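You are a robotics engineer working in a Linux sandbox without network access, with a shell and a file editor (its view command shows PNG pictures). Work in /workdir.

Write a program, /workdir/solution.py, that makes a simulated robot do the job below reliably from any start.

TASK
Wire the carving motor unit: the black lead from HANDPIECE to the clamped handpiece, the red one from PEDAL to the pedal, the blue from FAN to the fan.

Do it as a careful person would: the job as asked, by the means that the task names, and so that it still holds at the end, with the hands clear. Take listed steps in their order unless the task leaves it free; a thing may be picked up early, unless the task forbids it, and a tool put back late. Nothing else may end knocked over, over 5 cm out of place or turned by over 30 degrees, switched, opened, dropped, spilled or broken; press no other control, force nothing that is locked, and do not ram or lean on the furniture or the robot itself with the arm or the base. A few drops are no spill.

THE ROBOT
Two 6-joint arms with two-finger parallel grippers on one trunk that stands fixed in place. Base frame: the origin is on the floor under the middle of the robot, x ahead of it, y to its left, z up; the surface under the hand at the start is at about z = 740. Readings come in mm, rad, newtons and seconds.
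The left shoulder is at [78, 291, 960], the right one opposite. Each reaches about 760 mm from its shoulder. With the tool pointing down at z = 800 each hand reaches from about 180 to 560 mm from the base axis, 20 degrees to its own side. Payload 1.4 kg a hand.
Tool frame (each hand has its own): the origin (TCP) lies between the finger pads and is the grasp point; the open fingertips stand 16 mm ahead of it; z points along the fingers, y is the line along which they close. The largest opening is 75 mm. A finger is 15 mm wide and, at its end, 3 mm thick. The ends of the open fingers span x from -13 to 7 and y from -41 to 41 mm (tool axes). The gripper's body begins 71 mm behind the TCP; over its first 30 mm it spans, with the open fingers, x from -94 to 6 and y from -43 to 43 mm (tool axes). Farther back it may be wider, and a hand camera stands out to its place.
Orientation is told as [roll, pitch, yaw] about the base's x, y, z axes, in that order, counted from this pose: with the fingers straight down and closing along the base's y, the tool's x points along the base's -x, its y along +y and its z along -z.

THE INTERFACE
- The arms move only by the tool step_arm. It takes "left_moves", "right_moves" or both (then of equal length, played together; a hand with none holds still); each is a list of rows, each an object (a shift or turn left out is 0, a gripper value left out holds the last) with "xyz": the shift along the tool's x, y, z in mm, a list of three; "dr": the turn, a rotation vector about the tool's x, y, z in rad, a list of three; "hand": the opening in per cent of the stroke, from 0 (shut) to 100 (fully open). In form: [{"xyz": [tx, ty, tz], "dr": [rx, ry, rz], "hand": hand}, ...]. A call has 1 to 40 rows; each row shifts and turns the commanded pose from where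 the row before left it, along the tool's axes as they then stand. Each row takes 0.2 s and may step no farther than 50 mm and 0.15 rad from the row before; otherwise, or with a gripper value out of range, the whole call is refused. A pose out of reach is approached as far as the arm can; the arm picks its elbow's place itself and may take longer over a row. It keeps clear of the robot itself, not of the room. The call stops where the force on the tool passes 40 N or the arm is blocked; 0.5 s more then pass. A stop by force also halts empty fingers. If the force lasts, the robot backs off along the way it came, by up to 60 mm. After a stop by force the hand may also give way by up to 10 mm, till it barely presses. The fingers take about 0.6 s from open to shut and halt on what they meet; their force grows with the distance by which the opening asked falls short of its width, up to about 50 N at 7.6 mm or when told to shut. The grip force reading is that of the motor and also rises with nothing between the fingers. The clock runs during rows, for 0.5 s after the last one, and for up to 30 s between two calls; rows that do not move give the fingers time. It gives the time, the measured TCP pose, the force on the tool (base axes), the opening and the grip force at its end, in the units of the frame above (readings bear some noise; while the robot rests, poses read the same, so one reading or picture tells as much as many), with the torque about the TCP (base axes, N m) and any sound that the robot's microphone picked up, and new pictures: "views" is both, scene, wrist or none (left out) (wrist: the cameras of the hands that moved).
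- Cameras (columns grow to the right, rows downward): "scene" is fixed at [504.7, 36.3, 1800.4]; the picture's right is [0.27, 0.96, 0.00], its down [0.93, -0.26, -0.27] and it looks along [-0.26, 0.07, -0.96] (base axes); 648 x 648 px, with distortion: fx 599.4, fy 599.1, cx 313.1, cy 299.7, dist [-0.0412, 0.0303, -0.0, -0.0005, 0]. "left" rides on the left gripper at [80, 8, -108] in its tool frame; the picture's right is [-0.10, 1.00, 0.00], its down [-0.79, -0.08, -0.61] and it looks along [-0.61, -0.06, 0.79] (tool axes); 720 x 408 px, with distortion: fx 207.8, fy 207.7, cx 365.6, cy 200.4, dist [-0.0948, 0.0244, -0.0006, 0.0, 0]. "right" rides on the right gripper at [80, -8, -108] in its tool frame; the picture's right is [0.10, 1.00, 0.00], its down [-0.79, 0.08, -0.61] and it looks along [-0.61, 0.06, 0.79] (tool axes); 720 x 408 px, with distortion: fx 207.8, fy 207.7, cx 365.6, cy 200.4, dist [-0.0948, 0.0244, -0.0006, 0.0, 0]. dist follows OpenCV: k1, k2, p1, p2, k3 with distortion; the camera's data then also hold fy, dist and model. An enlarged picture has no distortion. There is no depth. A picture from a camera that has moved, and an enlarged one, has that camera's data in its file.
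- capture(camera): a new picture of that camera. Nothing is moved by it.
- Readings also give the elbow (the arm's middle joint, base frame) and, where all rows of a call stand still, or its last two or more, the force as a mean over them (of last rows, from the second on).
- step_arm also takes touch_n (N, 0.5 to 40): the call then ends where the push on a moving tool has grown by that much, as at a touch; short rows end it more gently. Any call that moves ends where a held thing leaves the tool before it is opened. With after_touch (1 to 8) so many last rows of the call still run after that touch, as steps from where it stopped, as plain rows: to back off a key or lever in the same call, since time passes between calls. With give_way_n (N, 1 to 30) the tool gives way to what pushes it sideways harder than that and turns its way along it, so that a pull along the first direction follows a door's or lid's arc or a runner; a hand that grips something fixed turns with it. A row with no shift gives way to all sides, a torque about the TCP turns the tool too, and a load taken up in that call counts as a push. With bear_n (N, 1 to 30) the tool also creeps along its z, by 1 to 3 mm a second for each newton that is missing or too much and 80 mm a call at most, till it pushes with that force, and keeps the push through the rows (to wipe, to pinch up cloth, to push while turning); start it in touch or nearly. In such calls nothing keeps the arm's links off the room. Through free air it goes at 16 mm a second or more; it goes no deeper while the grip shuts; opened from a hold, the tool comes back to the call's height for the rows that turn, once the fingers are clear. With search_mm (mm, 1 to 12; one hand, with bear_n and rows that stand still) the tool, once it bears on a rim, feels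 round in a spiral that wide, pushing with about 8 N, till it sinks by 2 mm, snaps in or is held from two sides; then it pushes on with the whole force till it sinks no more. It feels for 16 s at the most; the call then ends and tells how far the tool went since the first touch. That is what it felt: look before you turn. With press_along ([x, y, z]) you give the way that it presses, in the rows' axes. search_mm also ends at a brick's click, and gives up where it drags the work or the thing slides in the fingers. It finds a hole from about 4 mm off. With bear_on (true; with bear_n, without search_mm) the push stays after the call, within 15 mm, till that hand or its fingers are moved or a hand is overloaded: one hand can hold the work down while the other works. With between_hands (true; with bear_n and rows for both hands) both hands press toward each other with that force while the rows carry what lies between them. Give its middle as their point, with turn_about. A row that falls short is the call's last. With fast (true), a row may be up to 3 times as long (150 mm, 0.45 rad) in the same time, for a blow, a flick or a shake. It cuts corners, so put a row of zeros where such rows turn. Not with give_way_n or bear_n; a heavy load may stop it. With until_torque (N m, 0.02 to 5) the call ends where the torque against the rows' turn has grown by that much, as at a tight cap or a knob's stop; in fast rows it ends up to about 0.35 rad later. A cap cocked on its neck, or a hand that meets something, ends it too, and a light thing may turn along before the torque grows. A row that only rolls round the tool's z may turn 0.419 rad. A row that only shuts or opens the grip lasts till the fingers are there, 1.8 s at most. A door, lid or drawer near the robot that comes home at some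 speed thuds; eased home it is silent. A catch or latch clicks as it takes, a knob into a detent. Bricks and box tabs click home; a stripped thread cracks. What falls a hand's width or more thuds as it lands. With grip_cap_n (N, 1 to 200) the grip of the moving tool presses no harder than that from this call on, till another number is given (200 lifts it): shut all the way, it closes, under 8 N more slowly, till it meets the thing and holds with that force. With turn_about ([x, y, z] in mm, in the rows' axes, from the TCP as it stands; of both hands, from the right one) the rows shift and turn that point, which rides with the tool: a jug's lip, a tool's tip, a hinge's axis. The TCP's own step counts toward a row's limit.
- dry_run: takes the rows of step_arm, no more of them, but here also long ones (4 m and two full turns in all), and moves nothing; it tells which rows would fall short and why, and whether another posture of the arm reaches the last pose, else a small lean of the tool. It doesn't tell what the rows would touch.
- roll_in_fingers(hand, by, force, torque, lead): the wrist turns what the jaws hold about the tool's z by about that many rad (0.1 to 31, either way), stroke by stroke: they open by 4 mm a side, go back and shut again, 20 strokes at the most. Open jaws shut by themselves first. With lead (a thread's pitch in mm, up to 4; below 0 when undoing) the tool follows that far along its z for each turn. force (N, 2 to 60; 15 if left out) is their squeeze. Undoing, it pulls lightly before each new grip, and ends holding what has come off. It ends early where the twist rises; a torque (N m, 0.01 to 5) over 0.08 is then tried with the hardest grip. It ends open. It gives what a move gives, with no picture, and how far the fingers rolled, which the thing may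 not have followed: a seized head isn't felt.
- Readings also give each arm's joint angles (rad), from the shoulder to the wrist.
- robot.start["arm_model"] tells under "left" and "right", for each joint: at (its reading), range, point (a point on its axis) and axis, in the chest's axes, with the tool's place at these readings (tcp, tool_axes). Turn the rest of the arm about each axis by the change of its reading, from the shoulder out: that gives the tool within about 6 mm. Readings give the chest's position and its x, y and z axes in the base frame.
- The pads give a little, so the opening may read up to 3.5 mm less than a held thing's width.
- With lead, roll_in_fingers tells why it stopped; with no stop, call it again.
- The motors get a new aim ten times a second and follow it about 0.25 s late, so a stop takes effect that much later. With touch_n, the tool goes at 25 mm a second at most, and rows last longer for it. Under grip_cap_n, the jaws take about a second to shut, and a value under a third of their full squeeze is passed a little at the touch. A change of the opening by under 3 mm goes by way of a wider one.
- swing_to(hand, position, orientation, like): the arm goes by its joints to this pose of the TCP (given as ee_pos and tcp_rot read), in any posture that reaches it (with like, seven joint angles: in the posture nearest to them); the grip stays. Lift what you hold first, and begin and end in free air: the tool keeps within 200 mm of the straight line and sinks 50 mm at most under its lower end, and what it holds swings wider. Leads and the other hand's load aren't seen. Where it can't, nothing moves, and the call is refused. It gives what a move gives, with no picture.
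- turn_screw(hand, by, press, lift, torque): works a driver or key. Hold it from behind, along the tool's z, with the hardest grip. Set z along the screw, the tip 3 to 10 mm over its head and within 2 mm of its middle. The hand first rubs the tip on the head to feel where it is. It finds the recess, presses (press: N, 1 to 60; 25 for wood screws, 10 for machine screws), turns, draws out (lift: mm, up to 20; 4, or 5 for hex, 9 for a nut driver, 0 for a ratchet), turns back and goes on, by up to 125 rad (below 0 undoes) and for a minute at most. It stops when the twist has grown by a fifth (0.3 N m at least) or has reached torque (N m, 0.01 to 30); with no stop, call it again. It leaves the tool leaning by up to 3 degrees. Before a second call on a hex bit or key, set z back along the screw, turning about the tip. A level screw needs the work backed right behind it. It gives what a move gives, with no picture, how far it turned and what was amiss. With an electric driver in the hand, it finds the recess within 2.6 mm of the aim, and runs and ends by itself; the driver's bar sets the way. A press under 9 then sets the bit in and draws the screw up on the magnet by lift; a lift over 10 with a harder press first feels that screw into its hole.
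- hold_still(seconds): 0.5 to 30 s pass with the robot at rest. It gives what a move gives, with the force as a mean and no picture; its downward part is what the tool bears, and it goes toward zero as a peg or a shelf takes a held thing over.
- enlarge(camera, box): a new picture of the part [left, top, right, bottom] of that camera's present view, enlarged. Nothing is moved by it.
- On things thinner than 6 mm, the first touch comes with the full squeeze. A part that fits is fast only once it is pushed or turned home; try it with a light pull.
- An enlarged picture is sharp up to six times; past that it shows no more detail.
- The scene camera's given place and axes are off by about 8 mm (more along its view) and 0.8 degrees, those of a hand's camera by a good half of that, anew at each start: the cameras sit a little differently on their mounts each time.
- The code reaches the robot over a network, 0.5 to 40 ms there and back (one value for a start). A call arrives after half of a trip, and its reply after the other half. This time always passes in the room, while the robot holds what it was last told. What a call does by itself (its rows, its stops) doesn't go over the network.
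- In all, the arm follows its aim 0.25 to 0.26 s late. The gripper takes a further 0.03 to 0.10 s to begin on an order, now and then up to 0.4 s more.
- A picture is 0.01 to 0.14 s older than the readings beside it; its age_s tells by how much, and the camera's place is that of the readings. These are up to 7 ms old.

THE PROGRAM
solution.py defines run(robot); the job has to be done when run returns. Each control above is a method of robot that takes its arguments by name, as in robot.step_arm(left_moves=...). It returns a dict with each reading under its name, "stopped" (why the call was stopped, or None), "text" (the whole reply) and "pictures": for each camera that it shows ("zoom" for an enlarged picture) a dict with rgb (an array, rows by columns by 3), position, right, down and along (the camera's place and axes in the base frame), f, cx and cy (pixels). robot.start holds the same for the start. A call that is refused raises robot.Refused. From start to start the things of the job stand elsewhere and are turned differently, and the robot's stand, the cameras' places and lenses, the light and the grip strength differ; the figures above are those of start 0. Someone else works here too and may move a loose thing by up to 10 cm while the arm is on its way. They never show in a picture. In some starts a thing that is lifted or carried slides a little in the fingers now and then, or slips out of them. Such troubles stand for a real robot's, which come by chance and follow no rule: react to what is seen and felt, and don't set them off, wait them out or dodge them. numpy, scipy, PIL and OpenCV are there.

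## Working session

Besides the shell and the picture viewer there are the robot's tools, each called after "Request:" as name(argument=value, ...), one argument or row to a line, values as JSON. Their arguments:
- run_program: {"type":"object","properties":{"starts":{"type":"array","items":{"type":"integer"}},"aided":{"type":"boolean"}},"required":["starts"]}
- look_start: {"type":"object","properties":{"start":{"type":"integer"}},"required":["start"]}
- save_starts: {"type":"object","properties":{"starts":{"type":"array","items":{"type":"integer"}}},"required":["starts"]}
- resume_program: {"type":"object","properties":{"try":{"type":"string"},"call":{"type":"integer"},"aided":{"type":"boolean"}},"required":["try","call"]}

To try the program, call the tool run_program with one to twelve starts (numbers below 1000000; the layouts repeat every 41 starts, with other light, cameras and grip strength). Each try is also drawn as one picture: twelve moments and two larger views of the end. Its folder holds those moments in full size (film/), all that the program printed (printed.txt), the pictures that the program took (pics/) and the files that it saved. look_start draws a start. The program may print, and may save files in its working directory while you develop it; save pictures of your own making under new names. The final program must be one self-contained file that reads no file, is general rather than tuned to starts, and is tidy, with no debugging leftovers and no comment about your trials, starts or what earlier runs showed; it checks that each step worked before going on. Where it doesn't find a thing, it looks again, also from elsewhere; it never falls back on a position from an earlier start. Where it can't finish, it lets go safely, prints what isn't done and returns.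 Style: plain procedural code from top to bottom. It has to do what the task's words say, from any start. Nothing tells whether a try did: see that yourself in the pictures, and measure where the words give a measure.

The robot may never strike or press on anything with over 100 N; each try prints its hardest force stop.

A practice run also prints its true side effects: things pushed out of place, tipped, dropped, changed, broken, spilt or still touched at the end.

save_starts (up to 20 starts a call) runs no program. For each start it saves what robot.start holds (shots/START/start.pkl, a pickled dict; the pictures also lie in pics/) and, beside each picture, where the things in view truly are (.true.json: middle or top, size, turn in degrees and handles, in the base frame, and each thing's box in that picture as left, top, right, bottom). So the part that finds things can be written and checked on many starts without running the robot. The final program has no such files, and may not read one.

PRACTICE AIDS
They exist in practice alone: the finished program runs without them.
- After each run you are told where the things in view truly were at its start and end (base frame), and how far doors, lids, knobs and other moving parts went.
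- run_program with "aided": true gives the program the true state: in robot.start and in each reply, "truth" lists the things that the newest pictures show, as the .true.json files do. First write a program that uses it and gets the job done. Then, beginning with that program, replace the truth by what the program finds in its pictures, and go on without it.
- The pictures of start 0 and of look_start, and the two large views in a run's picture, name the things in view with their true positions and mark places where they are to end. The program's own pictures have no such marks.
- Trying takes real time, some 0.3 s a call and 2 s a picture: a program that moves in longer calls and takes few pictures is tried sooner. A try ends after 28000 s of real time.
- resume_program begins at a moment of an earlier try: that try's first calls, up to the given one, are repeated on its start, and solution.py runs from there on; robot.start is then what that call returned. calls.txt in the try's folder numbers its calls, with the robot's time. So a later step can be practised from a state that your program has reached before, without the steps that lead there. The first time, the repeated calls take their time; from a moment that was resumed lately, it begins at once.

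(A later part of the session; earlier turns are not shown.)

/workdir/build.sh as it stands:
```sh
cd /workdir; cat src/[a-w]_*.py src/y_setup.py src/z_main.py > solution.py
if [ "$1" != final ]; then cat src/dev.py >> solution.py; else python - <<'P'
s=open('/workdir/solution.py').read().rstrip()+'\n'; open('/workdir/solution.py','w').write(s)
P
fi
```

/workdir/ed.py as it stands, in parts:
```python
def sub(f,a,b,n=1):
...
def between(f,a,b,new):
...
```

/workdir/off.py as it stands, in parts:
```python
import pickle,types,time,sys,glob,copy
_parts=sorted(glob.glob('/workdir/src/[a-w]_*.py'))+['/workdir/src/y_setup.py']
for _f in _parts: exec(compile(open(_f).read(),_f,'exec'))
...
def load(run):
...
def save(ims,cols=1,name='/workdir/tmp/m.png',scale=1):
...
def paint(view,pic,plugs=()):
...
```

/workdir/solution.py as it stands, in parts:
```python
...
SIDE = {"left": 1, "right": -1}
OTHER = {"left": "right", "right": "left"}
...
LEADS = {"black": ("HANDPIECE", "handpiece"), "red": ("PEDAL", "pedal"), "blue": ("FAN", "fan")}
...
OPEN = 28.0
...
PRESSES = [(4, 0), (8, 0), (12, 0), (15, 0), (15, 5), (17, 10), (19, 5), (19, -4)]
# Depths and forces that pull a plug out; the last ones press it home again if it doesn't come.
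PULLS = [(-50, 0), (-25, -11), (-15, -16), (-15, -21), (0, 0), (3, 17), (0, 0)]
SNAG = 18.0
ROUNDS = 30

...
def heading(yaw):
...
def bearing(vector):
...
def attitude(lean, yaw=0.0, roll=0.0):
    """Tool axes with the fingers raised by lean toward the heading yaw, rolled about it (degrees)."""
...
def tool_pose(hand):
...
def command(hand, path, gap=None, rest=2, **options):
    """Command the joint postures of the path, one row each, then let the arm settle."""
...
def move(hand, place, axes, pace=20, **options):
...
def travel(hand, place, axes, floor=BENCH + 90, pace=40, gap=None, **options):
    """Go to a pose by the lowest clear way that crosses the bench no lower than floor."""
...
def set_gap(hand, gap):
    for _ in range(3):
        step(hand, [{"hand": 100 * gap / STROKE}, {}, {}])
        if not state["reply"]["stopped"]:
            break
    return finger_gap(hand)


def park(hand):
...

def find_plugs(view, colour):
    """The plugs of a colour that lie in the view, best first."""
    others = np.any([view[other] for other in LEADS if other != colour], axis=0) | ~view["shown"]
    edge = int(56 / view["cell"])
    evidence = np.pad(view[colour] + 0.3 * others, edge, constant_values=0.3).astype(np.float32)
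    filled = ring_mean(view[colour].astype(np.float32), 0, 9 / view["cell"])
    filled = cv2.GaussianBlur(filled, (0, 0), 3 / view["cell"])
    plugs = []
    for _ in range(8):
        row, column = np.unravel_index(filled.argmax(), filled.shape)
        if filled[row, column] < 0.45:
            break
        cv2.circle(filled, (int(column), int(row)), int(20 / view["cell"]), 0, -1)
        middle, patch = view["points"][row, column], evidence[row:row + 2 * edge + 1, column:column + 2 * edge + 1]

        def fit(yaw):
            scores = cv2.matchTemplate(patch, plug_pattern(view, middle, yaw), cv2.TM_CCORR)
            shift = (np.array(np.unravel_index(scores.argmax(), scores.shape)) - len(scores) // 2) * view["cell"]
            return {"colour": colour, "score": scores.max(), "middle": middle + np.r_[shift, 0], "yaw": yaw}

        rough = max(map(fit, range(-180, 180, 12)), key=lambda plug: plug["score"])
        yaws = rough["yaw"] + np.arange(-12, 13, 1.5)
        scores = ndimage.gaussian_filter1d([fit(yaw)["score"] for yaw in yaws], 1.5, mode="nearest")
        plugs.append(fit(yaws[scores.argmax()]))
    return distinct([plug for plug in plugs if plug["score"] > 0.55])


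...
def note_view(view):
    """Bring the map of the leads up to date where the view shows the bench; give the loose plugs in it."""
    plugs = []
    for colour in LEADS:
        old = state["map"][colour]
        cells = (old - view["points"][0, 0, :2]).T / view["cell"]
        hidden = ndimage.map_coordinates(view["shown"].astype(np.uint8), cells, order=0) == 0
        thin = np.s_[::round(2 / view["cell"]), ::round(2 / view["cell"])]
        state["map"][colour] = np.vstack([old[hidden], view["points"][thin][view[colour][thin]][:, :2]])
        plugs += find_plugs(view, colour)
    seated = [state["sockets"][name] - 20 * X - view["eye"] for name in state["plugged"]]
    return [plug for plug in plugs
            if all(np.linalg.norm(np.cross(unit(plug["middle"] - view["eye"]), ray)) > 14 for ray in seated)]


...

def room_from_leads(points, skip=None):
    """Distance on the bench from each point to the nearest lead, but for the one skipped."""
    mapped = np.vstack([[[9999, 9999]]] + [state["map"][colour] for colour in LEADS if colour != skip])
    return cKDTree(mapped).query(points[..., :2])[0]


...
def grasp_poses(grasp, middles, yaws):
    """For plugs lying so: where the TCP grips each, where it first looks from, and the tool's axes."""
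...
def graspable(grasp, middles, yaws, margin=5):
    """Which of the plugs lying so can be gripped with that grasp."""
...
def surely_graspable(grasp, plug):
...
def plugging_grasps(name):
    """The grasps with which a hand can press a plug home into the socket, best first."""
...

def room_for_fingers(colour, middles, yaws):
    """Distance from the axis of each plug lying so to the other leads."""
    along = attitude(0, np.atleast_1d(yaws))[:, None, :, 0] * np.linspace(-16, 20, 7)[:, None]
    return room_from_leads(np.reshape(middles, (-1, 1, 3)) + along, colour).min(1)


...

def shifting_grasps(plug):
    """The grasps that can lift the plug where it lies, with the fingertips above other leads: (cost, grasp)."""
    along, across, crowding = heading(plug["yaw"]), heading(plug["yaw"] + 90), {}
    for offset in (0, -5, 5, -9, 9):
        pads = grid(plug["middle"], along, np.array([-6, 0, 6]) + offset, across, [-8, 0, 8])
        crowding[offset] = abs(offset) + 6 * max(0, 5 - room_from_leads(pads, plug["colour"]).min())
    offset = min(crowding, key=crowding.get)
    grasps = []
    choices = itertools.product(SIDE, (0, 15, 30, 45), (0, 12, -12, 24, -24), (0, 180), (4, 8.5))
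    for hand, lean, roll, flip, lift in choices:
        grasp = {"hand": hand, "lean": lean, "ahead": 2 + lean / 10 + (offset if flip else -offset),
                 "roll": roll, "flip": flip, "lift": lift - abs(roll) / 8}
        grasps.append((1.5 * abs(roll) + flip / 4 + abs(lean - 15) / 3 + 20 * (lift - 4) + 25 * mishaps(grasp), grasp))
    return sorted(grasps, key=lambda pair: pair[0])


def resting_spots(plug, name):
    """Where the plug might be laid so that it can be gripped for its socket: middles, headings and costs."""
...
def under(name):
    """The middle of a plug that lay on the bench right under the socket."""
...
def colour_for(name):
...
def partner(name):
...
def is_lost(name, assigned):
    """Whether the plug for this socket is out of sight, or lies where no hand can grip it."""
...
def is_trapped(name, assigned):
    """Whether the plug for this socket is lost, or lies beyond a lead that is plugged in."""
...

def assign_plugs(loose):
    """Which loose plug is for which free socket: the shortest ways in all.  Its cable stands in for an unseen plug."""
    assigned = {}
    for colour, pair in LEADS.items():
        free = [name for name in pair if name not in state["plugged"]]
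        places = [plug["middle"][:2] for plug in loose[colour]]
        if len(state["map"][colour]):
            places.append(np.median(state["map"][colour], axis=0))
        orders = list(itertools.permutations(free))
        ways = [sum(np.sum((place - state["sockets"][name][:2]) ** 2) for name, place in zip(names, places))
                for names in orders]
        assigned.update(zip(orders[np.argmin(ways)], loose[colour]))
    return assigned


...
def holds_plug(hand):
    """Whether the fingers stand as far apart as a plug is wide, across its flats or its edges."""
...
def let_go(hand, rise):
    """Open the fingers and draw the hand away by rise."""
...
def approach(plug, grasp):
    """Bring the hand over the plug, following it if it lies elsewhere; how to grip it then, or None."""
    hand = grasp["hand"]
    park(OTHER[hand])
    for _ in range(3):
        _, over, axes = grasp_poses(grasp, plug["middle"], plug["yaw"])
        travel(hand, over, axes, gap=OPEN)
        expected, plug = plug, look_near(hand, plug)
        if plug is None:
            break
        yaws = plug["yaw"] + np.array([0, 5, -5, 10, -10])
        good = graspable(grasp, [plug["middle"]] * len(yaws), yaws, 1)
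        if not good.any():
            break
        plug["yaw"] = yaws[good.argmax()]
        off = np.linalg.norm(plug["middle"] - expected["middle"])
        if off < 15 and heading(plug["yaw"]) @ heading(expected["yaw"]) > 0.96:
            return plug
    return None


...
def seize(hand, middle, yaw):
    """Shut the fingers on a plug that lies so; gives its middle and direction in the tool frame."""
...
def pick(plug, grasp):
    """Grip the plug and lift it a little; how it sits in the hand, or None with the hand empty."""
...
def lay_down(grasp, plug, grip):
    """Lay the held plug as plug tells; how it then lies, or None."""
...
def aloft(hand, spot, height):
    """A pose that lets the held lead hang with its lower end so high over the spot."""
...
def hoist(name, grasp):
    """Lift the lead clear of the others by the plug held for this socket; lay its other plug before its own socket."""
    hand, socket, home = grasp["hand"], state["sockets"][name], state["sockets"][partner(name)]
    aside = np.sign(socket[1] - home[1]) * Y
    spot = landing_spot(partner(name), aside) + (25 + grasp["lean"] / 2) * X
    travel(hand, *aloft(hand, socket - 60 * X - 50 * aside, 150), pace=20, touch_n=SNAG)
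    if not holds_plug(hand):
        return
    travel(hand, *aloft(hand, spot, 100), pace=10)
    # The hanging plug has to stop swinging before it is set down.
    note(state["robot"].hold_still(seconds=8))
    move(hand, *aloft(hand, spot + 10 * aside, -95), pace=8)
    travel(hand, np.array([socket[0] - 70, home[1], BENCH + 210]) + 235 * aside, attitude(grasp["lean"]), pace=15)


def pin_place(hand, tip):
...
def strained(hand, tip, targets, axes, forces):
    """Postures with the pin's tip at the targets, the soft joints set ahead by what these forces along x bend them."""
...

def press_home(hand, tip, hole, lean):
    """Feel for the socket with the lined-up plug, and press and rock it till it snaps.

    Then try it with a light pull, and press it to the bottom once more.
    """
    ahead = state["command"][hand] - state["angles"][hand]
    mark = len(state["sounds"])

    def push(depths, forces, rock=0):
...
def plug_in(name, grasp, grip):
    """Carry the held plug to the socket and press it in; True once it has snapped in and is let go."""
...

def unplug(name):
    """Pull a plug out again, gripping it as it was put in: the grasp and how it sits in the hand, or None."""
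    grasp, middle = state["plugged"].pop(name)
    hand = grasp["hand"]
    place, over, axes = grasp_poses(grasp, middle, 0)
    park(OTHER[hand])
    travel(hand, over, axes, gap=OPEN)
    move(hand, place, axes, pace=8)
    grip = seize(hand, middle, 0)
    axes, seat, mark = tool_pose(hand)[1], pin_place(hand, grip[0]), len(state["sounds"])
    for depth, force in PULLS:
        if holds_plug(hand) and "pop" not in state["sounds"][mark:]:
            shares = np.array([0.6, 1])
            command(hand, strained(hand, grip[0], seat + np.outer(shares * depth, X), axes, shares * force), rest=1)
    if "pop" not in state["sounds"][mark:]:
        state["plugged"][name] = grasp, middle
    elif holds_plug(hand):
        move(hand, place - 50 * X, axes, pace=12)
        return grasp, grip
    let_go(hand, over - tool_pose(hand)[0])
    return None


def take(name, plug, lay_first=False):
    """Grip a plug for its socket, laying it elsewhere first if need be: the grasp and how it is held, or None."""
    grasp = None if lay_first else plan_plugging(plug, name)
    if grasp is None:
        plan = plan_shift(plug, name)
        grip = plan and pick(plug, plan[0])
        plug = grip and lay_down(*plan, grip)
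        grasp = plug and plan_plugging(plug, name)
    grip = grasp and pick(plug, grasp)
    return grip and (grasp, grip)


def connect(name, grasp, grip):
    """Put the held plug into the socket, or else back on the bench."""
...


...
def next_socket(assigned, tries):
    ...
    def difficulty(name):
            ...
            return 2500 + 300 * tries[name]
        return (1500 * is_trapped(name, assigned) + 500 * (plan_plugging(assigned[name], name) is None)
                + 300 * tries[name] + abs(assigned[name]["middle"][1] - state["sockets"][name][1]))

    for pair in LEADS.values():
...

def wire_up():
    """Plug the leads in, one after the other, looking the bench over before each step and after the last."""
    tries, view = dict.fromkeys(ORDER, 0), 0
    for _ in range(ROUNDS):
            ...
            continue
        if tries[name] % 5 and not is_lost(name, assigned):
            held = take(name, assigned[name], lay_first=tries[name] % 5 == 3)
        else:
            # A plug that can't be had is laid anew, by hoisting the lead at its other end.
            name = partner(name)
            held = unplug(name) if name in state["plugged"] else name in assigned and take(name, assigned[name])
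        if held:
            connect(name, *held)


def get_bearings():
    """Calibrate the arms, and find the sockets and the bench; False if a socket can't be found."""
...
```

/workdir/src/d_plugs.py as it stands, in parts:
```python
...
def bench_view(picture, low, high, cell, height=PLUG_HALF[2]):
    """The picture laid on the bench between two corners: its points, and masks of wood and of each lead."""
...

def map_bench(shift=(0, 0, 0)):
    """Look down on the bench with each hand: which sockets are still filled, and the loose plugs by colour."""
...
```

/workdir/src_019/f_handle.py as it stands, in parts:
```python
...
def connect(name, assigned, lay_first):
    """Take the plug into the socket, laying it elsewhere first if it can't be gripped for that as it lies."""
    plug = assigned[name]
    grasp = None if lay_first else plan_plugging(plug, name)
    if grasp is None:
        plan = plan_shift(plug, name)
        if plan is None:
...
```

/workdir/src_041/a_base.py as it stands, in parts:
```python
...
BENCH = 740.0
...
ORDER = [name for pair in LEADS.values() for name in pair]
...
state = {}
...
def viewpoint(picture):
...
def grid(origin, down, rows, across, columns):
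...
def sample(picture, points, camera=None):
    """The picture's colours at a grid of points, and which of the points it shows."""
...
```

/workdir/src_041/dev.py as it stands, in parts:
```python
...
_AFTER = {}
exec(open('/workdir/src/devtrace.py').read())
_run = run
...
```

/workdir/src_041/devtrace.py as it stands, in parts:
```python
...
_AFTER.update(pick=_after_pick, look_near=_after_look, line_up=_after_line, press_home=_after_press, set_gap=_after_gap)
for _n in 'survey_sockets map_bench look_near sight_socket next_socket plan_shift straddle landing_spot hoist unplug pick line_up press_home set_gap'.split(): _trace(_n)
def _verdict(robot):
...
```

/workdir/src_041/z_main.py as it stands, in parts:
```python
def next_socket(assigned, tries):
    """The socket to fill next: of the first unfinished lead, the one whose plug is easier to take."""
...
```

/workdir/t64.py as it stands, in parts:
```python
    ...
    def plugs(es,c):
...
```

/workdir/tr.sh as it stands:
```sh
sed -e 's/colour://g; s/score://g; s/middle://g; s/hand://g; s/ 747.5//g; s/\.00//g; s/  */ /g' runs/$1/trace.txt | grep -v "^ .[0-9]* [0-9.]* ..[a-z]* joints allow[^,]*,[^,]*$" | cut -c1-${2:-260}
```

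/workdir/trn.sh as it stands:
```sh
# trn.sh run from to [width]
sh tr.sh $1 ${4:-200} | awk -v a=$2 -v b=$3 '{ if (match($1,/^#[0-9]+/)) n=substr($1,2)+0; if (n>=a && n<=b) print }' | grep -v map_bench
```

```bash
cd /workdir && cat runs/042_start73/printed.txt; tail -5 runs/042_start73/calls.txt | cut -c1-200; for s in 122 32 36 40 70 77 81; do echo == $s; cat runs/042_start$s/printed.txt; done; grep -n ROUNDS src/*.py; ls runs/042_start73
```

```text
Not done: the red lead is not in the socket PEDAL.
Not done: the red lead is not in the socket pedal.
Not done: the blue lead is not in the socket FAN.
Not done: the blue lead is not in the socket fan.
t=600 maps 5 presses [1, 1, 6, 0, 0, 0]
real 1801 s, cpu 32 s, pics 54
347 591.9 s step_arm
348 593.0 s step_arm
349 595.1 s step_arm
350 595.2 s enlarge
351 600.1 s step_arm
== 122
Not done: the blue lead is not in the socket FAN.
Not done: the blue lead is not in the socket fan.
t=419 maps 5 presses [1, 1, 1, 1, 0, 0]
real 832 s, cpu 20 s, pics 48
== 32
Not done: the black lead is not in the socket HANDPIECE.
Not done: the red lead is not in the socket PEDAL.
Not done: the red lead is not in the socket pedal.
Not done: the blue lead is not in the socket FAN.
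Not done: the blue lead is not in the socket fan.
t=447 maps 5 presses [6, 1, 0, 0, 0, 0]
real 1013 s, cpu 29 s, pics 51
== 36
The six sockets were not all found.
Not done: the black lead is not in the socket HANDPIECE.
Not done: the black lead is not in the socket handpiece.
Not done: the red lead is not in the socket PEDAL.
Not done: the red lead is not in the socket pedal.
Not done: the blue lead is not in the socket FAN.
Not done: the blue lead is not in the socket fan.
t=101 maps 0 presses [0, 0, 0, 0, 0, 0]
real 167 s, cpu 12 s, pics 44
== 40
Not done: the blue lead is not in the socket FAN.
Not done: the blue lead is not in the socket fan.
t=388 maps 5 presses [1, 1, 1, 1, 0, 0]
real 793 s, cpu 18 s, pics 46
== 70
Not done: the red lead is not in the socket PEDAL.
Not done: the blue lead is not in the socket FAN.
Not done: the blue lead is not in the socket fan.
t=404 maps 5 presses [1, 1, 0, 1, 0, 0]
real 759 s, cpu 22 s, pics 46
== 77
Not done: the black lead is not in the socket HANDPIECE.
Not done: the red lead is not in the socket PEDAL.
Not done: the red lead is not in the socket pedal.
Not done: the blue lead is not in the socket FAN.
Not done: the blue lead is not in the socket fan.
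t=257 maps 5 presses [0, 1, 0, 0, 0, 0]
real 445 s, cpu 21 s, pics 41
== 81
The six sockets were not all found.
Not done: the black lead is not in the socket HANDPIECE.
Not done: the black lead is not in the socket handpiece.
Not done: the red lead is not in the socket PEDAL.
Not done: the red lead is not in the socket pedal.
Not done: the blue lead is not in the socket FAN.
Not done: the blue lead is not in the socket fan.
t=103 maps 0 presses [0, 0, 0, 0, 0, 0]
real 175 s, cpu 14 s, pics 44
src/a_base.py:61:ROUNDS = 30
src/z_main.py:19:    for _ in range(ROUNDS):
calls.txt
film
film.png
log.pkl
pics
printed.txt
solution.py
trace.txt
```

```bash
cd /workdir && cat > t72.py <<'E'
# t72.py RUN... : the bench maps (both hands fused) of each run, one row per map
import sys
exec(open('off.py').read())
cols=[]
for run in sys.argv[1:]:
    d,pics=load(run); M=[e for e in pics if e['by']=='map_bench']; ims=[]
    low,high=state['bench']
    for k in range(1,len(M)//2):
        out=None
        for e in M[2*k:2*k+2]:
            state['errors']=e['errors']
            pts=grid((BENCH+5)*Z,X,np.arange(low[0]-20,low[0]+260,1.3),Y,np.arange(low[1],low[1]+830,1.3))
            c,s=sample(e['pic'],pts); w=s/(1+np.abs(pts[...,1]-viewpoint(e['pic'])[0][1]))
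            if out is None: out,W=c,w
            else: out=np.where((w>W)[...,None],c,out)
        im=np.ascontiguousarray((255*(out/235).clip(0,1)**.8)[::-1,::-1]); cv2.putText(im,'%s #%d'%(run,e['n']),(3,14),0,.5,(255,255,0),1); ims.append(im)
    cols.append(ims)
n=max(map(len,cols))
if len(cols)==1: save(cols[0],2)
else: save([c[k] if k<len(c) else c[0]*0 for k in range(n) for c in cols],len(cols))
E
python t72.py 042_start73 042_start40
```

```text
(no output)
```

View /workdir/tmp/m.png

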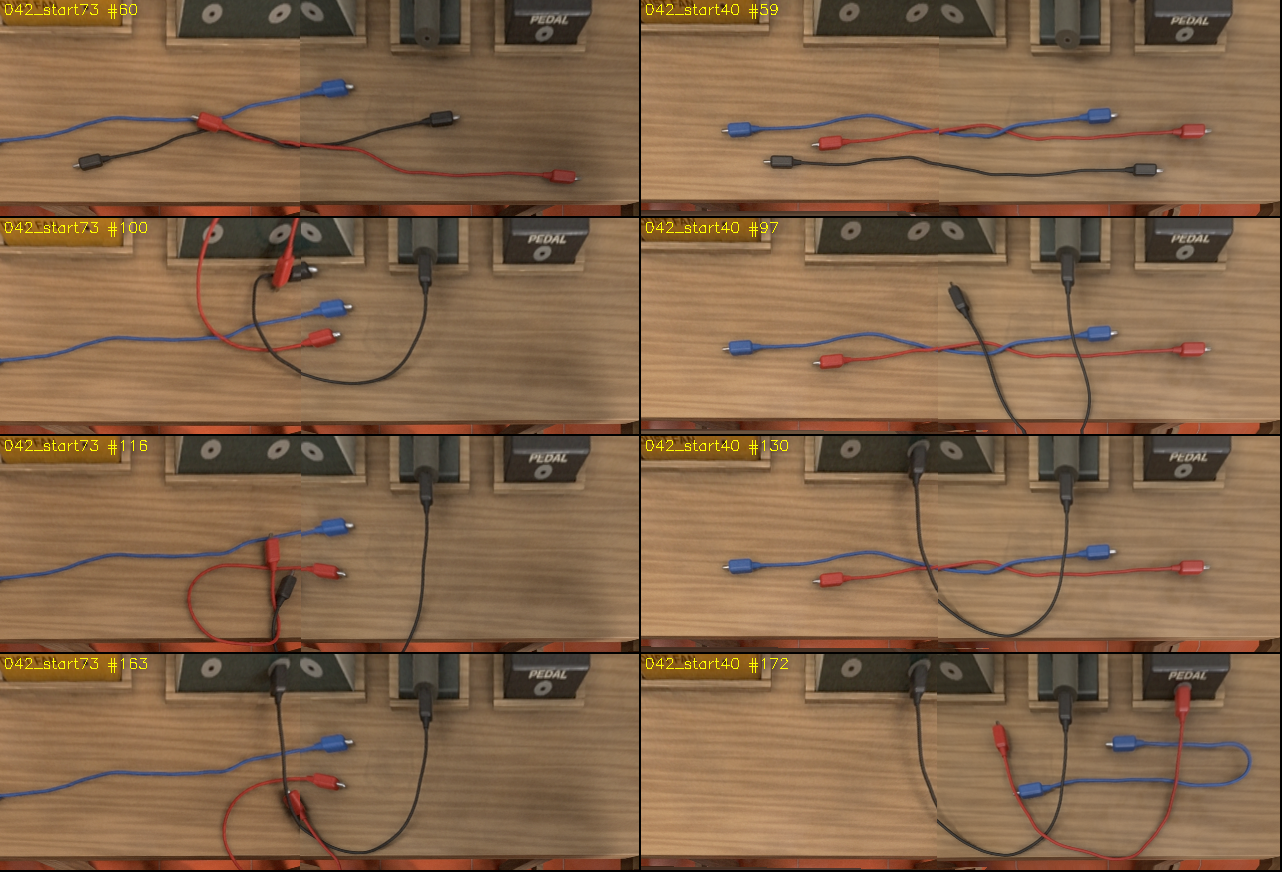

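```bash
cd /workdir && sh trn.sh 042_start77 90 400 170 | grep -v "pose\|path\|true tip\|set_gap" | head -50; sh trn.sh 042_start32 95 170 170 | grep -v "pose\|path\|true tip" | head -50; python t72.py 042_start77 042_start32; cat runs/0[34]*/trace.txt | grep -o "set_gap([a-z]*) -> [0-9.]*" | awk '{if ($3>5 && $3<25) printf "%.1f\n",$3}' | sort -n | uniq -c | tr '\n' ' '
```

```text
 #92 183.8 ['heard: snap']
#96 t=190 press_home(right) -> None
#102 t=198 next_socket() -> HANDPIECE
#102 t=198 plan_shift(HANDPIECE) -> ({right,lean:30,ahead:5,roll:0,flip:0,lift:4}, {black,0.63,[245.2 4.3],yaw:103.50})
#105 t=206 look_near(right) -> {black,0.75,[342.5 -33.1],yaw:-12}
 true [353.0, -45.0, 756.0] 54 err [-10.5 11.9 -8.5]
#107 t=210 look_near(right) -> {black,0.70,[353. -48.1],yaw:70.50}
 true [353.0, -45.0, 756.0] 54 err [-0. -3.1 -8.5]
#109 t=214 look_near(right) -> {black,0.75,[344. -35.6],yaw:-13.50}
 true [353.0, -45.0, 756.0] 54 err [-9. 9.4 -8.5]
#109 t=214 pick() -> None
 grasp ['right', 30, 5.0, 0, 0, 4.0]
#113 t=221 next_socket() -> HANDPIECE
#113 t=221 plan_shift(HANDPIECE) -> ({right,lean:15,ahead:3.50,roll:-12,flip:0,lift:2.50}, {black,0.63,[244.2 4.3],yaw:103.50})
#116 t=229 look_near(right) -> {black,0.68,[341.5 -38.1],yaw:16.50}
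 true [353.0, -45.0, 756.0] 54 err [-11.5 6.9 -8.5]
#116 t=229 pick() -> None
 grasp ['right', 15, 3.5, -12, 0, 2.5]
#120 t=236 next_socket() -> HANDPIECE
#120 t=236 plan_shift(HANDPIECE) -> ({right,lean:30,ahead:5,roll:0,flip:0,lift:4}, {black,0.63,[246.5 5.9],yaw:102})
#123 t=245 look_near(right) -> {black,0.74,[342. -32.6],yaw:-13.50}
 true [353.0, -45.0, 756.0] 54 err [-11. 12.4 -8.5]
#125 t=249 look_near(right) -> {black,0.73,[353. -48.1],yaw:72}
 true [353.0, -45.0, 756.0] 54 err [-0. -3.1 -8.5]
#127 t=253 look_near(right) -> {black,0.76,[344.5 -34.6],yaw:-13.50}
 true [353.0, -45.0, 756.0] 54 err [-8.5 10.4 -8.5]
#127 t=253 pick() -> None
 grasp ['right', 30, 5.0, 0, 0, 4.0]
#95 t=185 set_gap(right) -> 27.90
#100 t=192 next_socket() -> HANDPIECE
#100 t=192 plan_shift(HANDPIECE) -> ({left,lean:45,ahead:-2.50,roll:24,flip:0,lift:1}, {black,0.71,[371.8 -80.9],yaw:-88.50})
#103 t=200 look_near(left) -> {black,0.56,[451.7 4.6],yaw:130.50}
 true [436.0, 12.0, 747.0] 90 err [15.7 -7.4 0.5]
#103 t=200 pick() -> None
 grasp ['left', 45, -2.5, 24, 0, 1.0]
#107 t=207 next_socket() -> HANDPIECE
#107 t=207 plan_shift(HANDPIECE) -> ({left,lean:30,ahead:5,roll:24,flip:0,lift:1}, {black,0.69,[371.8 -81.9],yaw:-88.50})
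#110 t=216 look_near(left) -> {black,0.74,[449.7 9.6],yaw:-58.50}
 true [436.0, 12.0, 747.0] 90 err [13.7 -2.4 0.5]
#112 t=221 straddle() -> [449.7 9.6]
#113 t=223 set_gap(left) -> 15.50
#114 t=224 pick() -> ([ 8.4 -0. 17.9], [-0.9 0. 0.5])
 grasp ['left', 30, 5.0, 24, 0, 1.0]
#117 t=231 set_gap(left) -> 27.90
#119 t=233 look_near(left) -> {black,0.80,[370.8 -81.4],yaw:-90}
 true [360.0, -76.0, 747.0] 90 err [10.8 -5.4 0.5]
#123 t=240 next_socket() -> HANDPIECE
#123 t=240 plan_shift(HANDPIECE) -> ({left,lean:15,ahead:3.50,roll:0,flip:0,lift:4}, {black,0.75,[ 325.2 -101.5 ],yaw:-103.50})
#126 t=249 look_near(left) -> {black,0.84,[369.7 -78.4],yaw:-88.50}
 true [360.0, -76.0, 747.0] 90 err [ 9.7 -2.4 0.5]
#128 t=254 straddle() -> [369.7 -78.4]
#129 t=255 set_gap(left) -> 13.90
#130 t=257 pick() -> ([ 2.4 0. 13. ], [-1. 0. 0.3])
 grasp ['left', 15, 3.5, 0, 0, 4.0]
#133 t=262 set_gap(left) -> 27.90
#135 t=265 look_near(left) -> {black,0.84,[328.7 -97. ],yaw:-102}
 true [319.0, -94.0, 747.0] 90 err [ 9.7 -3. 0.5]
#137 t=268 look_near(left) -> {black,0.64,[ 326.2 -103.5 ],yaw:-82.50}
 true [319.0, -94.0, 747.0] 90 err [ 7.2 -9.5 0.5]
#139 t=270 look_near(left) -> {black,0.67,[329.2 -99.5],yaw:-99}
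 true [319.0, -94.0, 747.0] 90 err [10.2 -5.5 0.5]
#141 t=273 look_near(left) -> {black,0.65,[ 328.2 -100.5 ],yaw:-88.50}
 true [319.0, -94.0, 747.0] 90 err [ 9.2 -6.5 0.5]
#145 t=280 straddle() -> [328.6 -99.2 748. ]
#146 t=281 set_gap(left) -> 14.30
#147 t=283 pick() -> ([-1.7 -0. 17.8], [-0.7 0. 0.7])
 grasp ['left', 44, 15, 0, 0, 0]
#151 t=289 sight_socket(left, HANDPIECE) -> [474.5 61.1 780.2]
#154 t=299 line_up(left) -> 0.08
#169 t=314 press_home(left) -> None
      1 13.3       2 13.6       6 13.7       9 13.8     100 13.9     239 14.0     218 14.1     106 14.2      36 14.3       1 14.4       1 14.8       1 15.0       1 15.1       2 15.5       1 15.6       1 16.0       1 18.8       1 19.2       1 19.8 
```

View /workdir/tmp/m.png

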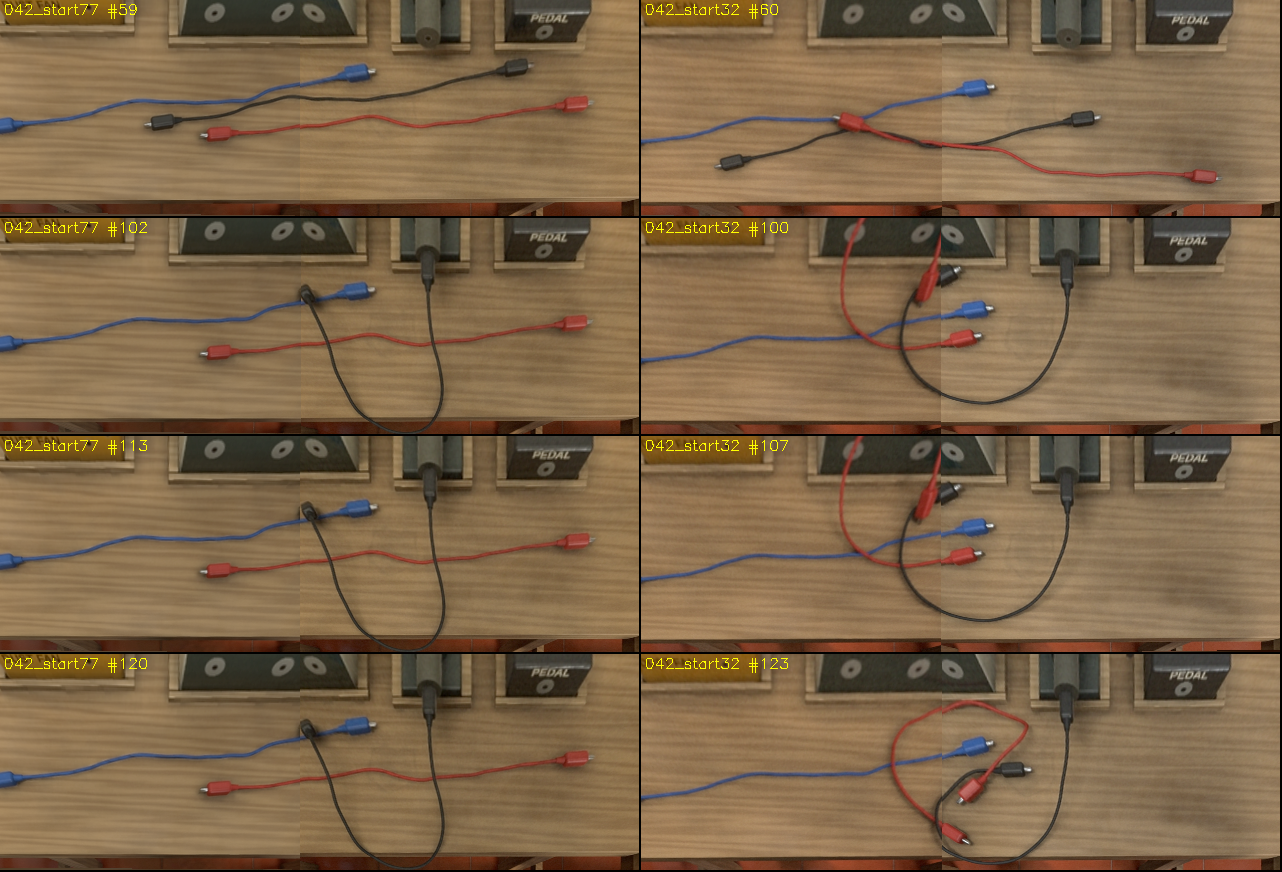

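```bash
cd /workdir && cp -r src src_044 && cat > e4.py <<'E'
exec(open('ed.py').read())
sub(A,'''PULLS = [(-50, 0), (-25, -11), (-15, -16), (-15, -21), (0, 0), (3, 17), (0, 0)]
SNAG = 18.0
''','''PULLS = [(-50, 0), (-25, -11), (-15, -16), (-15, -21), (0, 0)]
PUSHES = [(3, 12), (5, 19), (0, 0)]
SNAG = 16.0
''')
sub(A,"# Depths and forces that pull a plug out; the last ones press it home again if it doesn't come.","# Depths and forces that pull a seated plug out, and those that press it home again.")
sub(D,'''        plugs.append(fit(yaws[scores.argmax()]))
''','''        plug = fit(yaws[scores.argmax()])
        spine = plug["middle"] + np.outer(np.arange(-24, 13), heading(plug["yaw"]))
        plugs.append(dict(plug, covers=[other for other in LEADS if mask_at(view, other, spine).sum() > 2]))
''')
sub(D,'''def find_plugs(view, colour):
    """The plugs of a colour that lie in the view, best first."""
''','''def mask_at(view, name, points):
    cells = (points[:, :2] - view["points"][0, 0, :2]).T / view["cell"]
    return ndimage.map_coordinates(view[name].astype(np.uint8), cells, order=0) > 0


def find_plugs(view, colour):
    """The plugs of a colour that lie in the view, best first, each with the colours that show on top of it."""
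''')
sub(D,'''        old = state["map"][colour]
        cells = (old - view["points"][0, 0, :2]).T / view["cell"]
        hidden = ndimage.map_coordinates(view["shown"].astype(np.uint8), cells, order=0) == 0
        thin = np.s_[::round(2 / view["cell"]), ::round(2 / view["cell"])]
        state["map"][colour] = np.vstack([old[hidden], view["points"][thin][view[colour][thin]][:, :2]])
''','''        hidden = state["map"][colour][~mask_at(view, "shown", state["map"][colour])]
        thin = np.s_[::round(2 / view["cell"]), ::round(2 / view["cell"])]
        state["map"][colour] = np.vstack([hidden, view["points"][thin][view[colour][thin]][:, :2]])
''')
sub(D,'covers=[','on_top=[')
sub(E,'''def room_from_leads(points, skip=None):
    """Distance on the bench from each point to the nearest lead, but for the one skipped."""
    mapped = np.vstack([[[9999, 9999]]] + [state["map"][colour] for colour in LEADS if colour != skip])
''','''def room_from_leads(points, skip=None, among=LEADS):
    """Distance on the bench from each point to the nearest of the leads, but for the one skipped."""
    mapped = np.vstack([[[9999, 9999]]] + [state["map"][colour] for colour in among if colour != skip])
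''')
between(E,'def room_for_fingers','def shifting_grasps','''def room_for_fingers(colour, middles, yaws, among=LEADS):
    """Distance from the axis of each plug lying so to the other leads."""
    along = attitude(0, np.atleast_1d(yaws))[:, None, :, 0] * np.linspace(-16, 20, 7)[:, None]
    return room_from_leads(np.reshape(middles, (-1, 1, 3)) + along, colour, among).min(1)


def is_crowded(plug, slack=0, among=LEADS):
    """Whether another lead lies where the open fingers come down beside the plug."""
    return room_for_fingers(plug["colour"], plug["middle"], plug["yaw"], among)[0] < OPEN / 2 + 3 - slack


def plan_plugging(plug, name):
    """A grasp that takes the plug straight into the socket, or None.

    Other leads matter less after each shift, but not if this one has yet to be hoisted.
    """
    if is_crowded(plug, 5 * len(state["laid"]) * (partner(name) in state["plugged"])):
        return None
    return next((grasp for grasp in plugging_grasps(name) if surely_graspable(grasp, plug)), None)


''')
sub(E,'''def assign_plugs(loose):''','''def plan_clearing(name, assigned, again):
    """A plug and a grasp by which to hoist a loose lead that keeps this socket's plug from being taken, or None.

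    At first only a lead on top of the plug counts, and its own if that is trapped.
    """
    plug, ends = assigned[name], []
    if plan_plugging(plug, name):
        return None
    for colour, pair in LEADS.items():
        if name in pair:
            hinders = again or is_trapped(name, assigned)
        else:
            hinders = colour in plug["on_top"] or again and is_crowded(plug, among=[colour])
        if hinders and state["plugged"].keys().isdisjoint(pair):
            ends += [assigned[end] for end in pair if end in assigned and not is_crowded(assigned[end])]
    choices = [(cost, end, grasp) for end in ends for cost, grasp in shifting_grasps(end) if not grasp["flip"]]
    choices.sort(key=lambda choice: choice[0])
    return next(((end, grasp) for _, end, grasp in choices if surely_graspable(grasp, end)), None)


def assign_plugs(loose):''')
sub(E,'''        return (1500 * is_trapped(name, assigned) + 500 * (plan_plugging(assigned[name], name) is None)
                + 300 * tries[name] + abs(assigned[name]["middle"][1] - state["sockets"][name][1]))
''','''        plug = assigned[name]
        return (1500 * is_trapped(name, assigned) + 500 * (plan_plugging(plug, name) is None) + 250 * is_crowded(plug)
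                + 300 * tries[name] + abs(plug["middle"][1] - state["sockets"][name][1]))
''')
sub(F,'''    for _ in range(3):
        _, over, axes = grasp_poses(grasp, plug["middle"], plug["yaw"])''','''    # A plug propped up at one end seems to turn against the camera, so later turns are followed halfway.
    for share in (1, 0.5, 0.5, 0.5):
        _, over, axes = grasp_poses(grasp, plug["middle"], plug["yaw"])''')
sub(F,'''        yaws = plug["yaw"] + np.array([0, 5, -5, 10, -10])
''','''        turned = bearing(heading(plug["yaw"] - expected["yaw"]))
        yaws = expected["yaw"] + share * turned + np.array([0, 5, -5, 10, -10])
''')
sub(F,'''        off = np.linalg.norm(plug["middle"] - expected["middle"])
        if off < 15 and heading(plug["yaw"]) @ heading(expected["yaw"]) > 0.96:
''','''        if np.linalg.norm(plug["middle"] - expected["middle"]) < 15 and abs(turned) < 16:
''')
sub(F,'''    travel(hand, *aloft(hand, socket - 60 * X - 50 * aside, 150), pace=20, touch_n=SNAG)
    if not holds_plug(hand):
''','''    start, top = tool_pose(hand), aloft(hand, socket - 60 * X - 50 * aside, 150)
    if not travel(hand, *top, pace=20, touch_n=min(SNAG + 5 * len(state["failed"]), 35)):
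        if holds_plug(hand) and tool_pose(hand)[0][2] < top[0][2] - 80:
            # The lead is caught on something, so it is put back.
            travel(hand, *start, pace=15)
            let_go(hand, 60 * Z)
    if not holds_plug(hand):
''')
between(F,'def unplug(name)','def take(','''def work_plug(name, strokes):
    """Grip a seated plug as it was put in, and pull or press it; if it comes out, the grasp and how it is held."""
    grasp, middle = state["plugged"][name]
    hand = grasp["hand"]
    place, over, axes = grasp_poses(grasp, middle, 0)
    park(OTHER[hand])
    travel(hand, over, axes, gap=OPEN)
    move(hand, place, axes, pace=8)
    grip = seize(hand, middle, 0)
    axes, seat, mark = tool_pose(hand)[1], pin_place(hand, grip[0]), len(state["sounds"])
    for depth, force in strokes:
        if holds_plug(hand) and "pop" not in state["sounds"][mark:]:
            shares = np.array([0.6, 1])
            command(hand, strained(hand, grip[0], seat + np.outer(shares * depth, X), axes, shares * force), rest=1)
    if "pop" in state["sounds"][mark:]:
        del state["plugged"][name]
        if holds_plug(hand):
            move(hand, place - 50 * X, axes, pace=12)
            return grasp, grip
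    let_go(hand, over - tool_pose(hand)[0])
    return None


''')
sub(F,'''def press_home(hand, tip, hole, lean):''','''def all_latched():
    """Whether the snaps and pops that were heard account for all the plugs that stand in sockets."""
    return state["sounds"].count("snap") - state["sounds"].count("pop") >= len(state["plugged"])


def press_home(hand, tip, hole, lean):''')
between(F,'def connect(',None,'''def set_aside(name, grasp, grip):
    """Lay the plug on the bench before its socket, or just open the fingers if it has left them."""
    if not holds_plug(grasp["hand"]):
        let_go(grasp["hand"], -15 * X)
        return
    below = {"colour": colour_for(name), "middle": under(name) - 70 * X, "yaw": 0}
    middles, yaws, costs = resting_spots(below, name)
    spot = np.argmin(costs + 1000 * ~graspable(dict(grasp, roll=0), middles, yaws, 8))
    lay_down(grasp, dict(below, middle=middles[spot], yaw=yaws[spot]), grip)


def lay_anew(plug, grasp):
    """Hoist a loose lead by this plug, and lay it on top of the others with a plug before each of its sockets."""
    name = max(LEADS[plug["colour"]], key=lambda end: SIDE[grasp["hand"]] * state["sockets"][end][1])
    grip = pick(plug, grasp)
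    if grip:
        hoist(name, grasp)
        set_aside(name, grasp, grip)


def connect(name, grasp, grip):
    """Put the held plug into the socket, or else back on the bench."""
    if partner(name) not in state["plugged"]:
        hoist(name, grasp)
    if not plug_in(name, grasp, grip):
        state["failed"].append(grasp)
        set_aside(name, grasp, grip)

''')
sub(M,'''        if tries[name] % 5 and not is_lost(name, assigned):
            held = take(name, assigned[name], lay_first=tries[name] % 5 == 3)
''','''        if tries[name] % 5 and not is_lost(name, assigned):
            clearing = plan_clearing(name, assigned, again=tries[name] % 2 == 0)
            if clearing:
                lay_anew(*clearing)
                continue
            held = take(name, assigned[name], lay_first=tries[name] % 5 == 3)
''')
sub(M,'''            held = unplug(name) if name in state["plugged"] else name in assigned and take(name, assigned[name])
''','''            if name in state["plugged"]:
                held = work_plug(name, PULLS + PUSHES)
            else:
                held = name in assigned and take(name, assigned[name])
''')
sub(M,'''def get_bearings():''','''def make_fast():
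    """If a plug was heard to pop and still stands in its socket, press the plugs in turn till it snaps again."""
    if all_latched():
        return
    for name in list(state["plugged"]):
        held = not all_latched() and work_plug(name, PUSHES)
        if held:
            connect(name, *held)
    wire_up()


def get_bearings():''')
sub(M,'''            wire_up()
        else:''','''            wire_up()
            make_fast()
        else:''')
s=open(M).read().rstrip('\n'); open(M,'w').write(s+'''
    if not all_latched():
        print("Not done: a plug was heard to pop loose, and not to snap in again.")
''')
sub('src/devtrace.py','hoist unplug','hoist work_plug plan_clearing set_aside')
E
python e4.py && sh build.sh final && awk 'length>120' solution.py; python -c "import solution" && cat t60.py | head -30
```

```text
import pickle,glob,sys,numpy as np
np.set_printoptions(precision=0,suppress=True,linewidth=200)
tot=0;st=0
for f in sorted(sum([glob.glob('runs/%s*/log.pkl'%p) for p in sys.argv[1:]],[])):
    d=pickle.load(open(f,'rb')); C=[e for e in d['log'] if e['kind']=='call']
    for i,e in enumerate(C):
        if 'hoist' in e['stack'] and e['name']=='hold_still': tot+=1
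        if e['name']=='step_arm' and e['reply']['stopped'] and ('hoist' in e['stack'] or 'touch_n' in e['args']):
            h='left' if 'left_moves' in e['args'] else 'right'; st+=1
            print(f.split('/')[1],e['n'],h,'touch' if 'touch_n' in e['args'] else '-',np.array(e['reply'][h+'_ee_pos']),np.array(C[i-1]['reply'][h+'_contact_force']),np.array(e['reply'][h+'_contact_force']),e['reply']['stopped'][:60],e['reply'].get('heard'))
print(tot,st)Traceback (most recent call last):
  File "/workdir/e4.py", line 84, in <module>
    sub(E,'''        return (1500 * is_trapped(name, assigned) + 500 * (plan_plugging(assigned[name], name) is None)
    ~~~^^^^^^^^^^^^^^^^^^^^^^^^^^^^^^^^^^^^^^^^^^^^^^^^^^^^^^^^^^^^^^^^^^^^^^^^^^^^^^^^^^^^^^^^^^^^^^^^^^^^^^^^^^^^^
                    + 300 * tries[name] + abs(assigned[name]["middle"][1] - state["sockets"][name][1]))
                    ^^^^^^^^^^^^^^^^^^^^^^^^^^^^^^^^^^^^^^^^^^^^^^^^^^^^^^^^^^^^^^^^^^^^^^^^^^^^^^^^^^^
    ...<2 lines>...
                    + 300 * tries[name] + abs(plug["middle"][1] - state["sockets"][name][1]))
                    ^^^^^^^^^^^^^^^^^^^^^^^^^^^^^^^^^^^^^^^^^^^^^^^^^^^^^^^^^^^^^^^^^^^^^^^^^
    ''')
    ^^^^
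  File "<string>", line 2, in sub
AssertionError: ('/workdir/src/e_plan.py', '        return (1500 * is_trapped(name, assigned) + 500 * (plan_plugging(assigned[name], name) is None)\n                + 300 * tries[name] + abs(assigned[name]["middle"][1] - state["sockets"][name][1]))\n')
```

```bash
cd /workdir && cp src_044/* src/ 2>/dev/null; sed -i "s/^sub(E,'''        return (1500/sub(M,'''        return (1500/" e4.py && python e4.py && sh build.sh final && awk 'length>120' solution.py; python -c "import solution"; python t60.py 03 04; cat > t73.py <<'E'
# how far below the goal does the first hoist travel end
import sys
exec(open('off.py').read())
zs=[]
for f in sorted(sum([glob.glob('runs/%s*/log.pkl'%p) for p in sys.argv[1:]],[])):
    d=pickle.load(open(f,'rb')); C=[e for e in d['log'] if e['kind']=='call']
    for i,e in enumerate(C):
        if 'touch_n' in e['args'] and 'touch_n' not in C[i+1]['args']:
            h='left' if 'left_moves' in e['args'] else 'right'; zs.append(e['reply'][h+'_ee_pos'][2]-740-625)
print(np.sort(zs)[:20],np.median(zs),len(zs))
E
python t73.py 037 038 039 040 042
```

```text
042_start73 189 right touch [349.   6. 859.] [ 0. -0. -4.] [-1.  0.  2.] stopped in row 5 (right hand): the force on the tool changed pop
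261 1
[-505.8  -26.   -25.5  -18.8  -15.2  -15.   -14.1  -14.   -13.8  -13.2  -13.   -12.8  -12.6  -12.1  -11.7  -11.6  -11.2  -11.2  -11.1  -11.1] 0.900000000000091 93
```

```bash
cd /workdir && cat > t74.py <<'E'
# replay the maps of aided runs: what the planner would now choose
import sys
exec(open('off.py').read())
for r in sorted(sum([glob.glob('runs/%s*'%p) for p in sys.argv[1:]],[])):
    run=r[5:]
    try: d,pics=load(run)
    except FileNotFoundError: continue
    M=[e for e in pics if e['by']=='map_bench']; out=[]
    state['map']={c:np.zeros((0,2)) for c in LEADS}
    for k in range(1,len(M)//2):
        it=iter(M[2*k:2*k+2]); e=M[2*k]
        state.update(errors=e['errors'],sockets=e['sockets'],plugged=dict(e['plugged']),failed=[],laid=[])
        shoot=lambda *a:next(it)['pic']; travel=lambda *a,**k:True
        loose=map_bench(); assigned=assign_plugs(loose); name=next_socket(assigned,dict.fromkeys(ORDER,0))
        tops=[(p['colour'],p['on_top']) for L in loose.values() for p in L if set(p['on_top'])-{p['colour']}]
        c=name in assigned and plan_clearing(name,assigned,False)
        if tops or c: out.append('#%d %s %s %s'%(e['n'],name,tops,c and ('CLEAR',c[0]['colour'],c[0]['middle'][:2].round(),list(c[1].values()))))
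    print(run,*out,sep='\n    ' ,flush=True)
E
(python t74.py 042 037 > tmp/a.txt 2>&1 & python t74.py 040 039 038 > tmp/b.txt 2>&1; wait); cat tmp/a.txt tmp/b.txt | awk '/^0/{h=$0;n++;next}{if(h)print h;h="";print}END{print n}' | cut -c1-170
```

```text
Traceback (most recent call last):
  File "/workdir/t74.py", line 14, in <module>
    loose=map_bench(); assigned=assign_plugs(loose); name=next_socket(assigned,dict.fromkeys(ORDER,0))
                                                          ^^^^^^^^^^^
NameError: name 'next_socket' is not defined. Did you mean: 'name_sockets'?
Traceback (most recent call last):
  File "/workdir/t74.py", line 14, in <module>
    loose=map_bench(); assigned=assign_plugs(loose); name=next_socket(assigned,dict.fromkeys(ORDER,0))
                                                          ^^^^^^^^^^^
NameError: name 'next_socket' is not defined. Did you mean: 'name_sockets'?
```

```bash
cd /workdir && sed -i "s#\['/workdir/src/y_setup.py'\]#['/workdir/src/y_setup.py','/workdir/src/z_main.py']#" off.py && sed -i 's/run=r\[5:\]/rn=r[5:]/; s/load(run)/load(rn)/; s/print(run,/print(rn,/' t74.py && (python t74.py 042 037 > tmp/a.txt 2>&1 & python t74.py 040 039 038 > tmp/b.txt 2>&1; wait); cat tmp/a.txt tmp/b.txt | awk '/^0/{h=$0;n++;next}{if(h)print h;h="";print}END{print n}' | cut -c1-170
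```

```text
037_start176
    #188 PEDAL [('blue', ['red', 'blue'])] None
037_start177
    #213 PEDAL [('blue', ['red', 'blue'])] None
042_start122
    #173 PEDAL [('blue', ['red', 'blue'])] None
040_start227
    #235 fan [('blue', ['red', 'blue'])] None
32
```

```bash
cd /workdir && cat tmp/a.txt | head -20; cat > t75.py <<'E'
import sys
exec(open('off.py').read())
ims=[]
for rn,k in (('042_start73',2),('042_start32',2),('042_start32',3)):
    d,pics=load(rn); M=[e for e in pics if e['by']=='map_bench']
    for e in M[2*k:2*k+2]:
        state.update(errors=e['errors'],sockets=e['sockets'],plugged=dict(e['plugged']))
        v=bench_view(e['pic'],[360,-120],[490,130],1); P=sum([find_plugs(v,c) for c in LEADS],[])
        print(rn,e['n'],[(p['colour'],round(float(p['score']),2),p['middle'][:2],p['yaw'],p['on_top']) for p in P])
        ims+=[sample(e['pic'],v['points'])[0][::-1,::-1]*1.2,paint(v,e['pic'],P)]
save(ims,4,scale=1.5)
E
python t75.py
```

```text
037_start164
037_start165
037_start168
037_start170
037_start172
037_start174
037_start176
    #188 PEDAL [('blue', ['red', 'blue'])] None
037_start177
    #213 PEDAL [('blue', ['red', 'blue'])] None
037_start178
037_start181
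037_start183
037_start194
042_start122
    #173 PEDAL [('blue', ['red', 'blue'])] None
042_start32
042_start36
042_start40
042_start70
042_start73 98 [('black', 0.76, array([448.,  16.]), np.float64(-90.0), ['black']), ('red', 0.74, array([449.,  56.]), np.float64(-141.0), ['red']), ('red', 0.63, array([364., -14.]), np.float64(-75.0), ['red']), ('blue', 0.88, array([402., -27.]), np.float64(-79.5), ['blue'])]
042_start73 100 [('black', 0.59, array([447.,  18.]), np.float64(-67.5), ['black', 'red']), ('red', 0.61, array([448.,  41.]), np.float64(168.0), ['red']), ('red', 0.57, array([363., -12.]), np.float64(-70.5), ['red']), ('blue', 0.85, array([400., -26.]), np.float64(-78.0), ['blue'])]
042_start32 98 [('black', 0.8, array([445.,  10.]), np.float64(-60.0), ['black']), ('red', 0.86, array([428.,  52.]), np.float64(-148.5), ['red']), ('red', 0.61, array([364., -14.]), np.float64(-76.5), ['red']), ('blue', 0.85, array([400., -28.]), np.float64(-79.5), ['blue'])]
042_start32 100 [('black', 0.57, array([445.,  11.]), np.float64(-51.0), ['black', 'red']), ('red', 0.72, array([431.,  37.]), np.float64(162.0), ['red']), ('red', 0.69, array([365., -13.]), np.float64(-75.0), ['red']), ('blue', 0.85, array([403., -28.]), np.float64(-78.0), ['blue'])]
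042_start32 105 [('black', 0.56, array([445.,  14.]), np.float64(-49.5), ['black', 'red']), ('red', 0.74, array([367., -13.]), np.float64(-75.0), ['red']), ('red', 0.72, array([431.,  39.]), np.float64(162.0), ['red']), ('blue', 0.86, array([404., -27.]), np.float64(-78.0), ['blue'])]
042_start32 107 [('black', 0.78, array([445.,  10.]), np.float64(-58.5), ['black']), ('red', 0.88, array([428.,  51.]), np.float64(-148.5), ['red']), ('red', 0.63, array([365., -15.]), np.float64(-76.5), ['red']), ('blue', 0.84, array([402., -28.]), np.float64(-79.5), ['blue'])]
```

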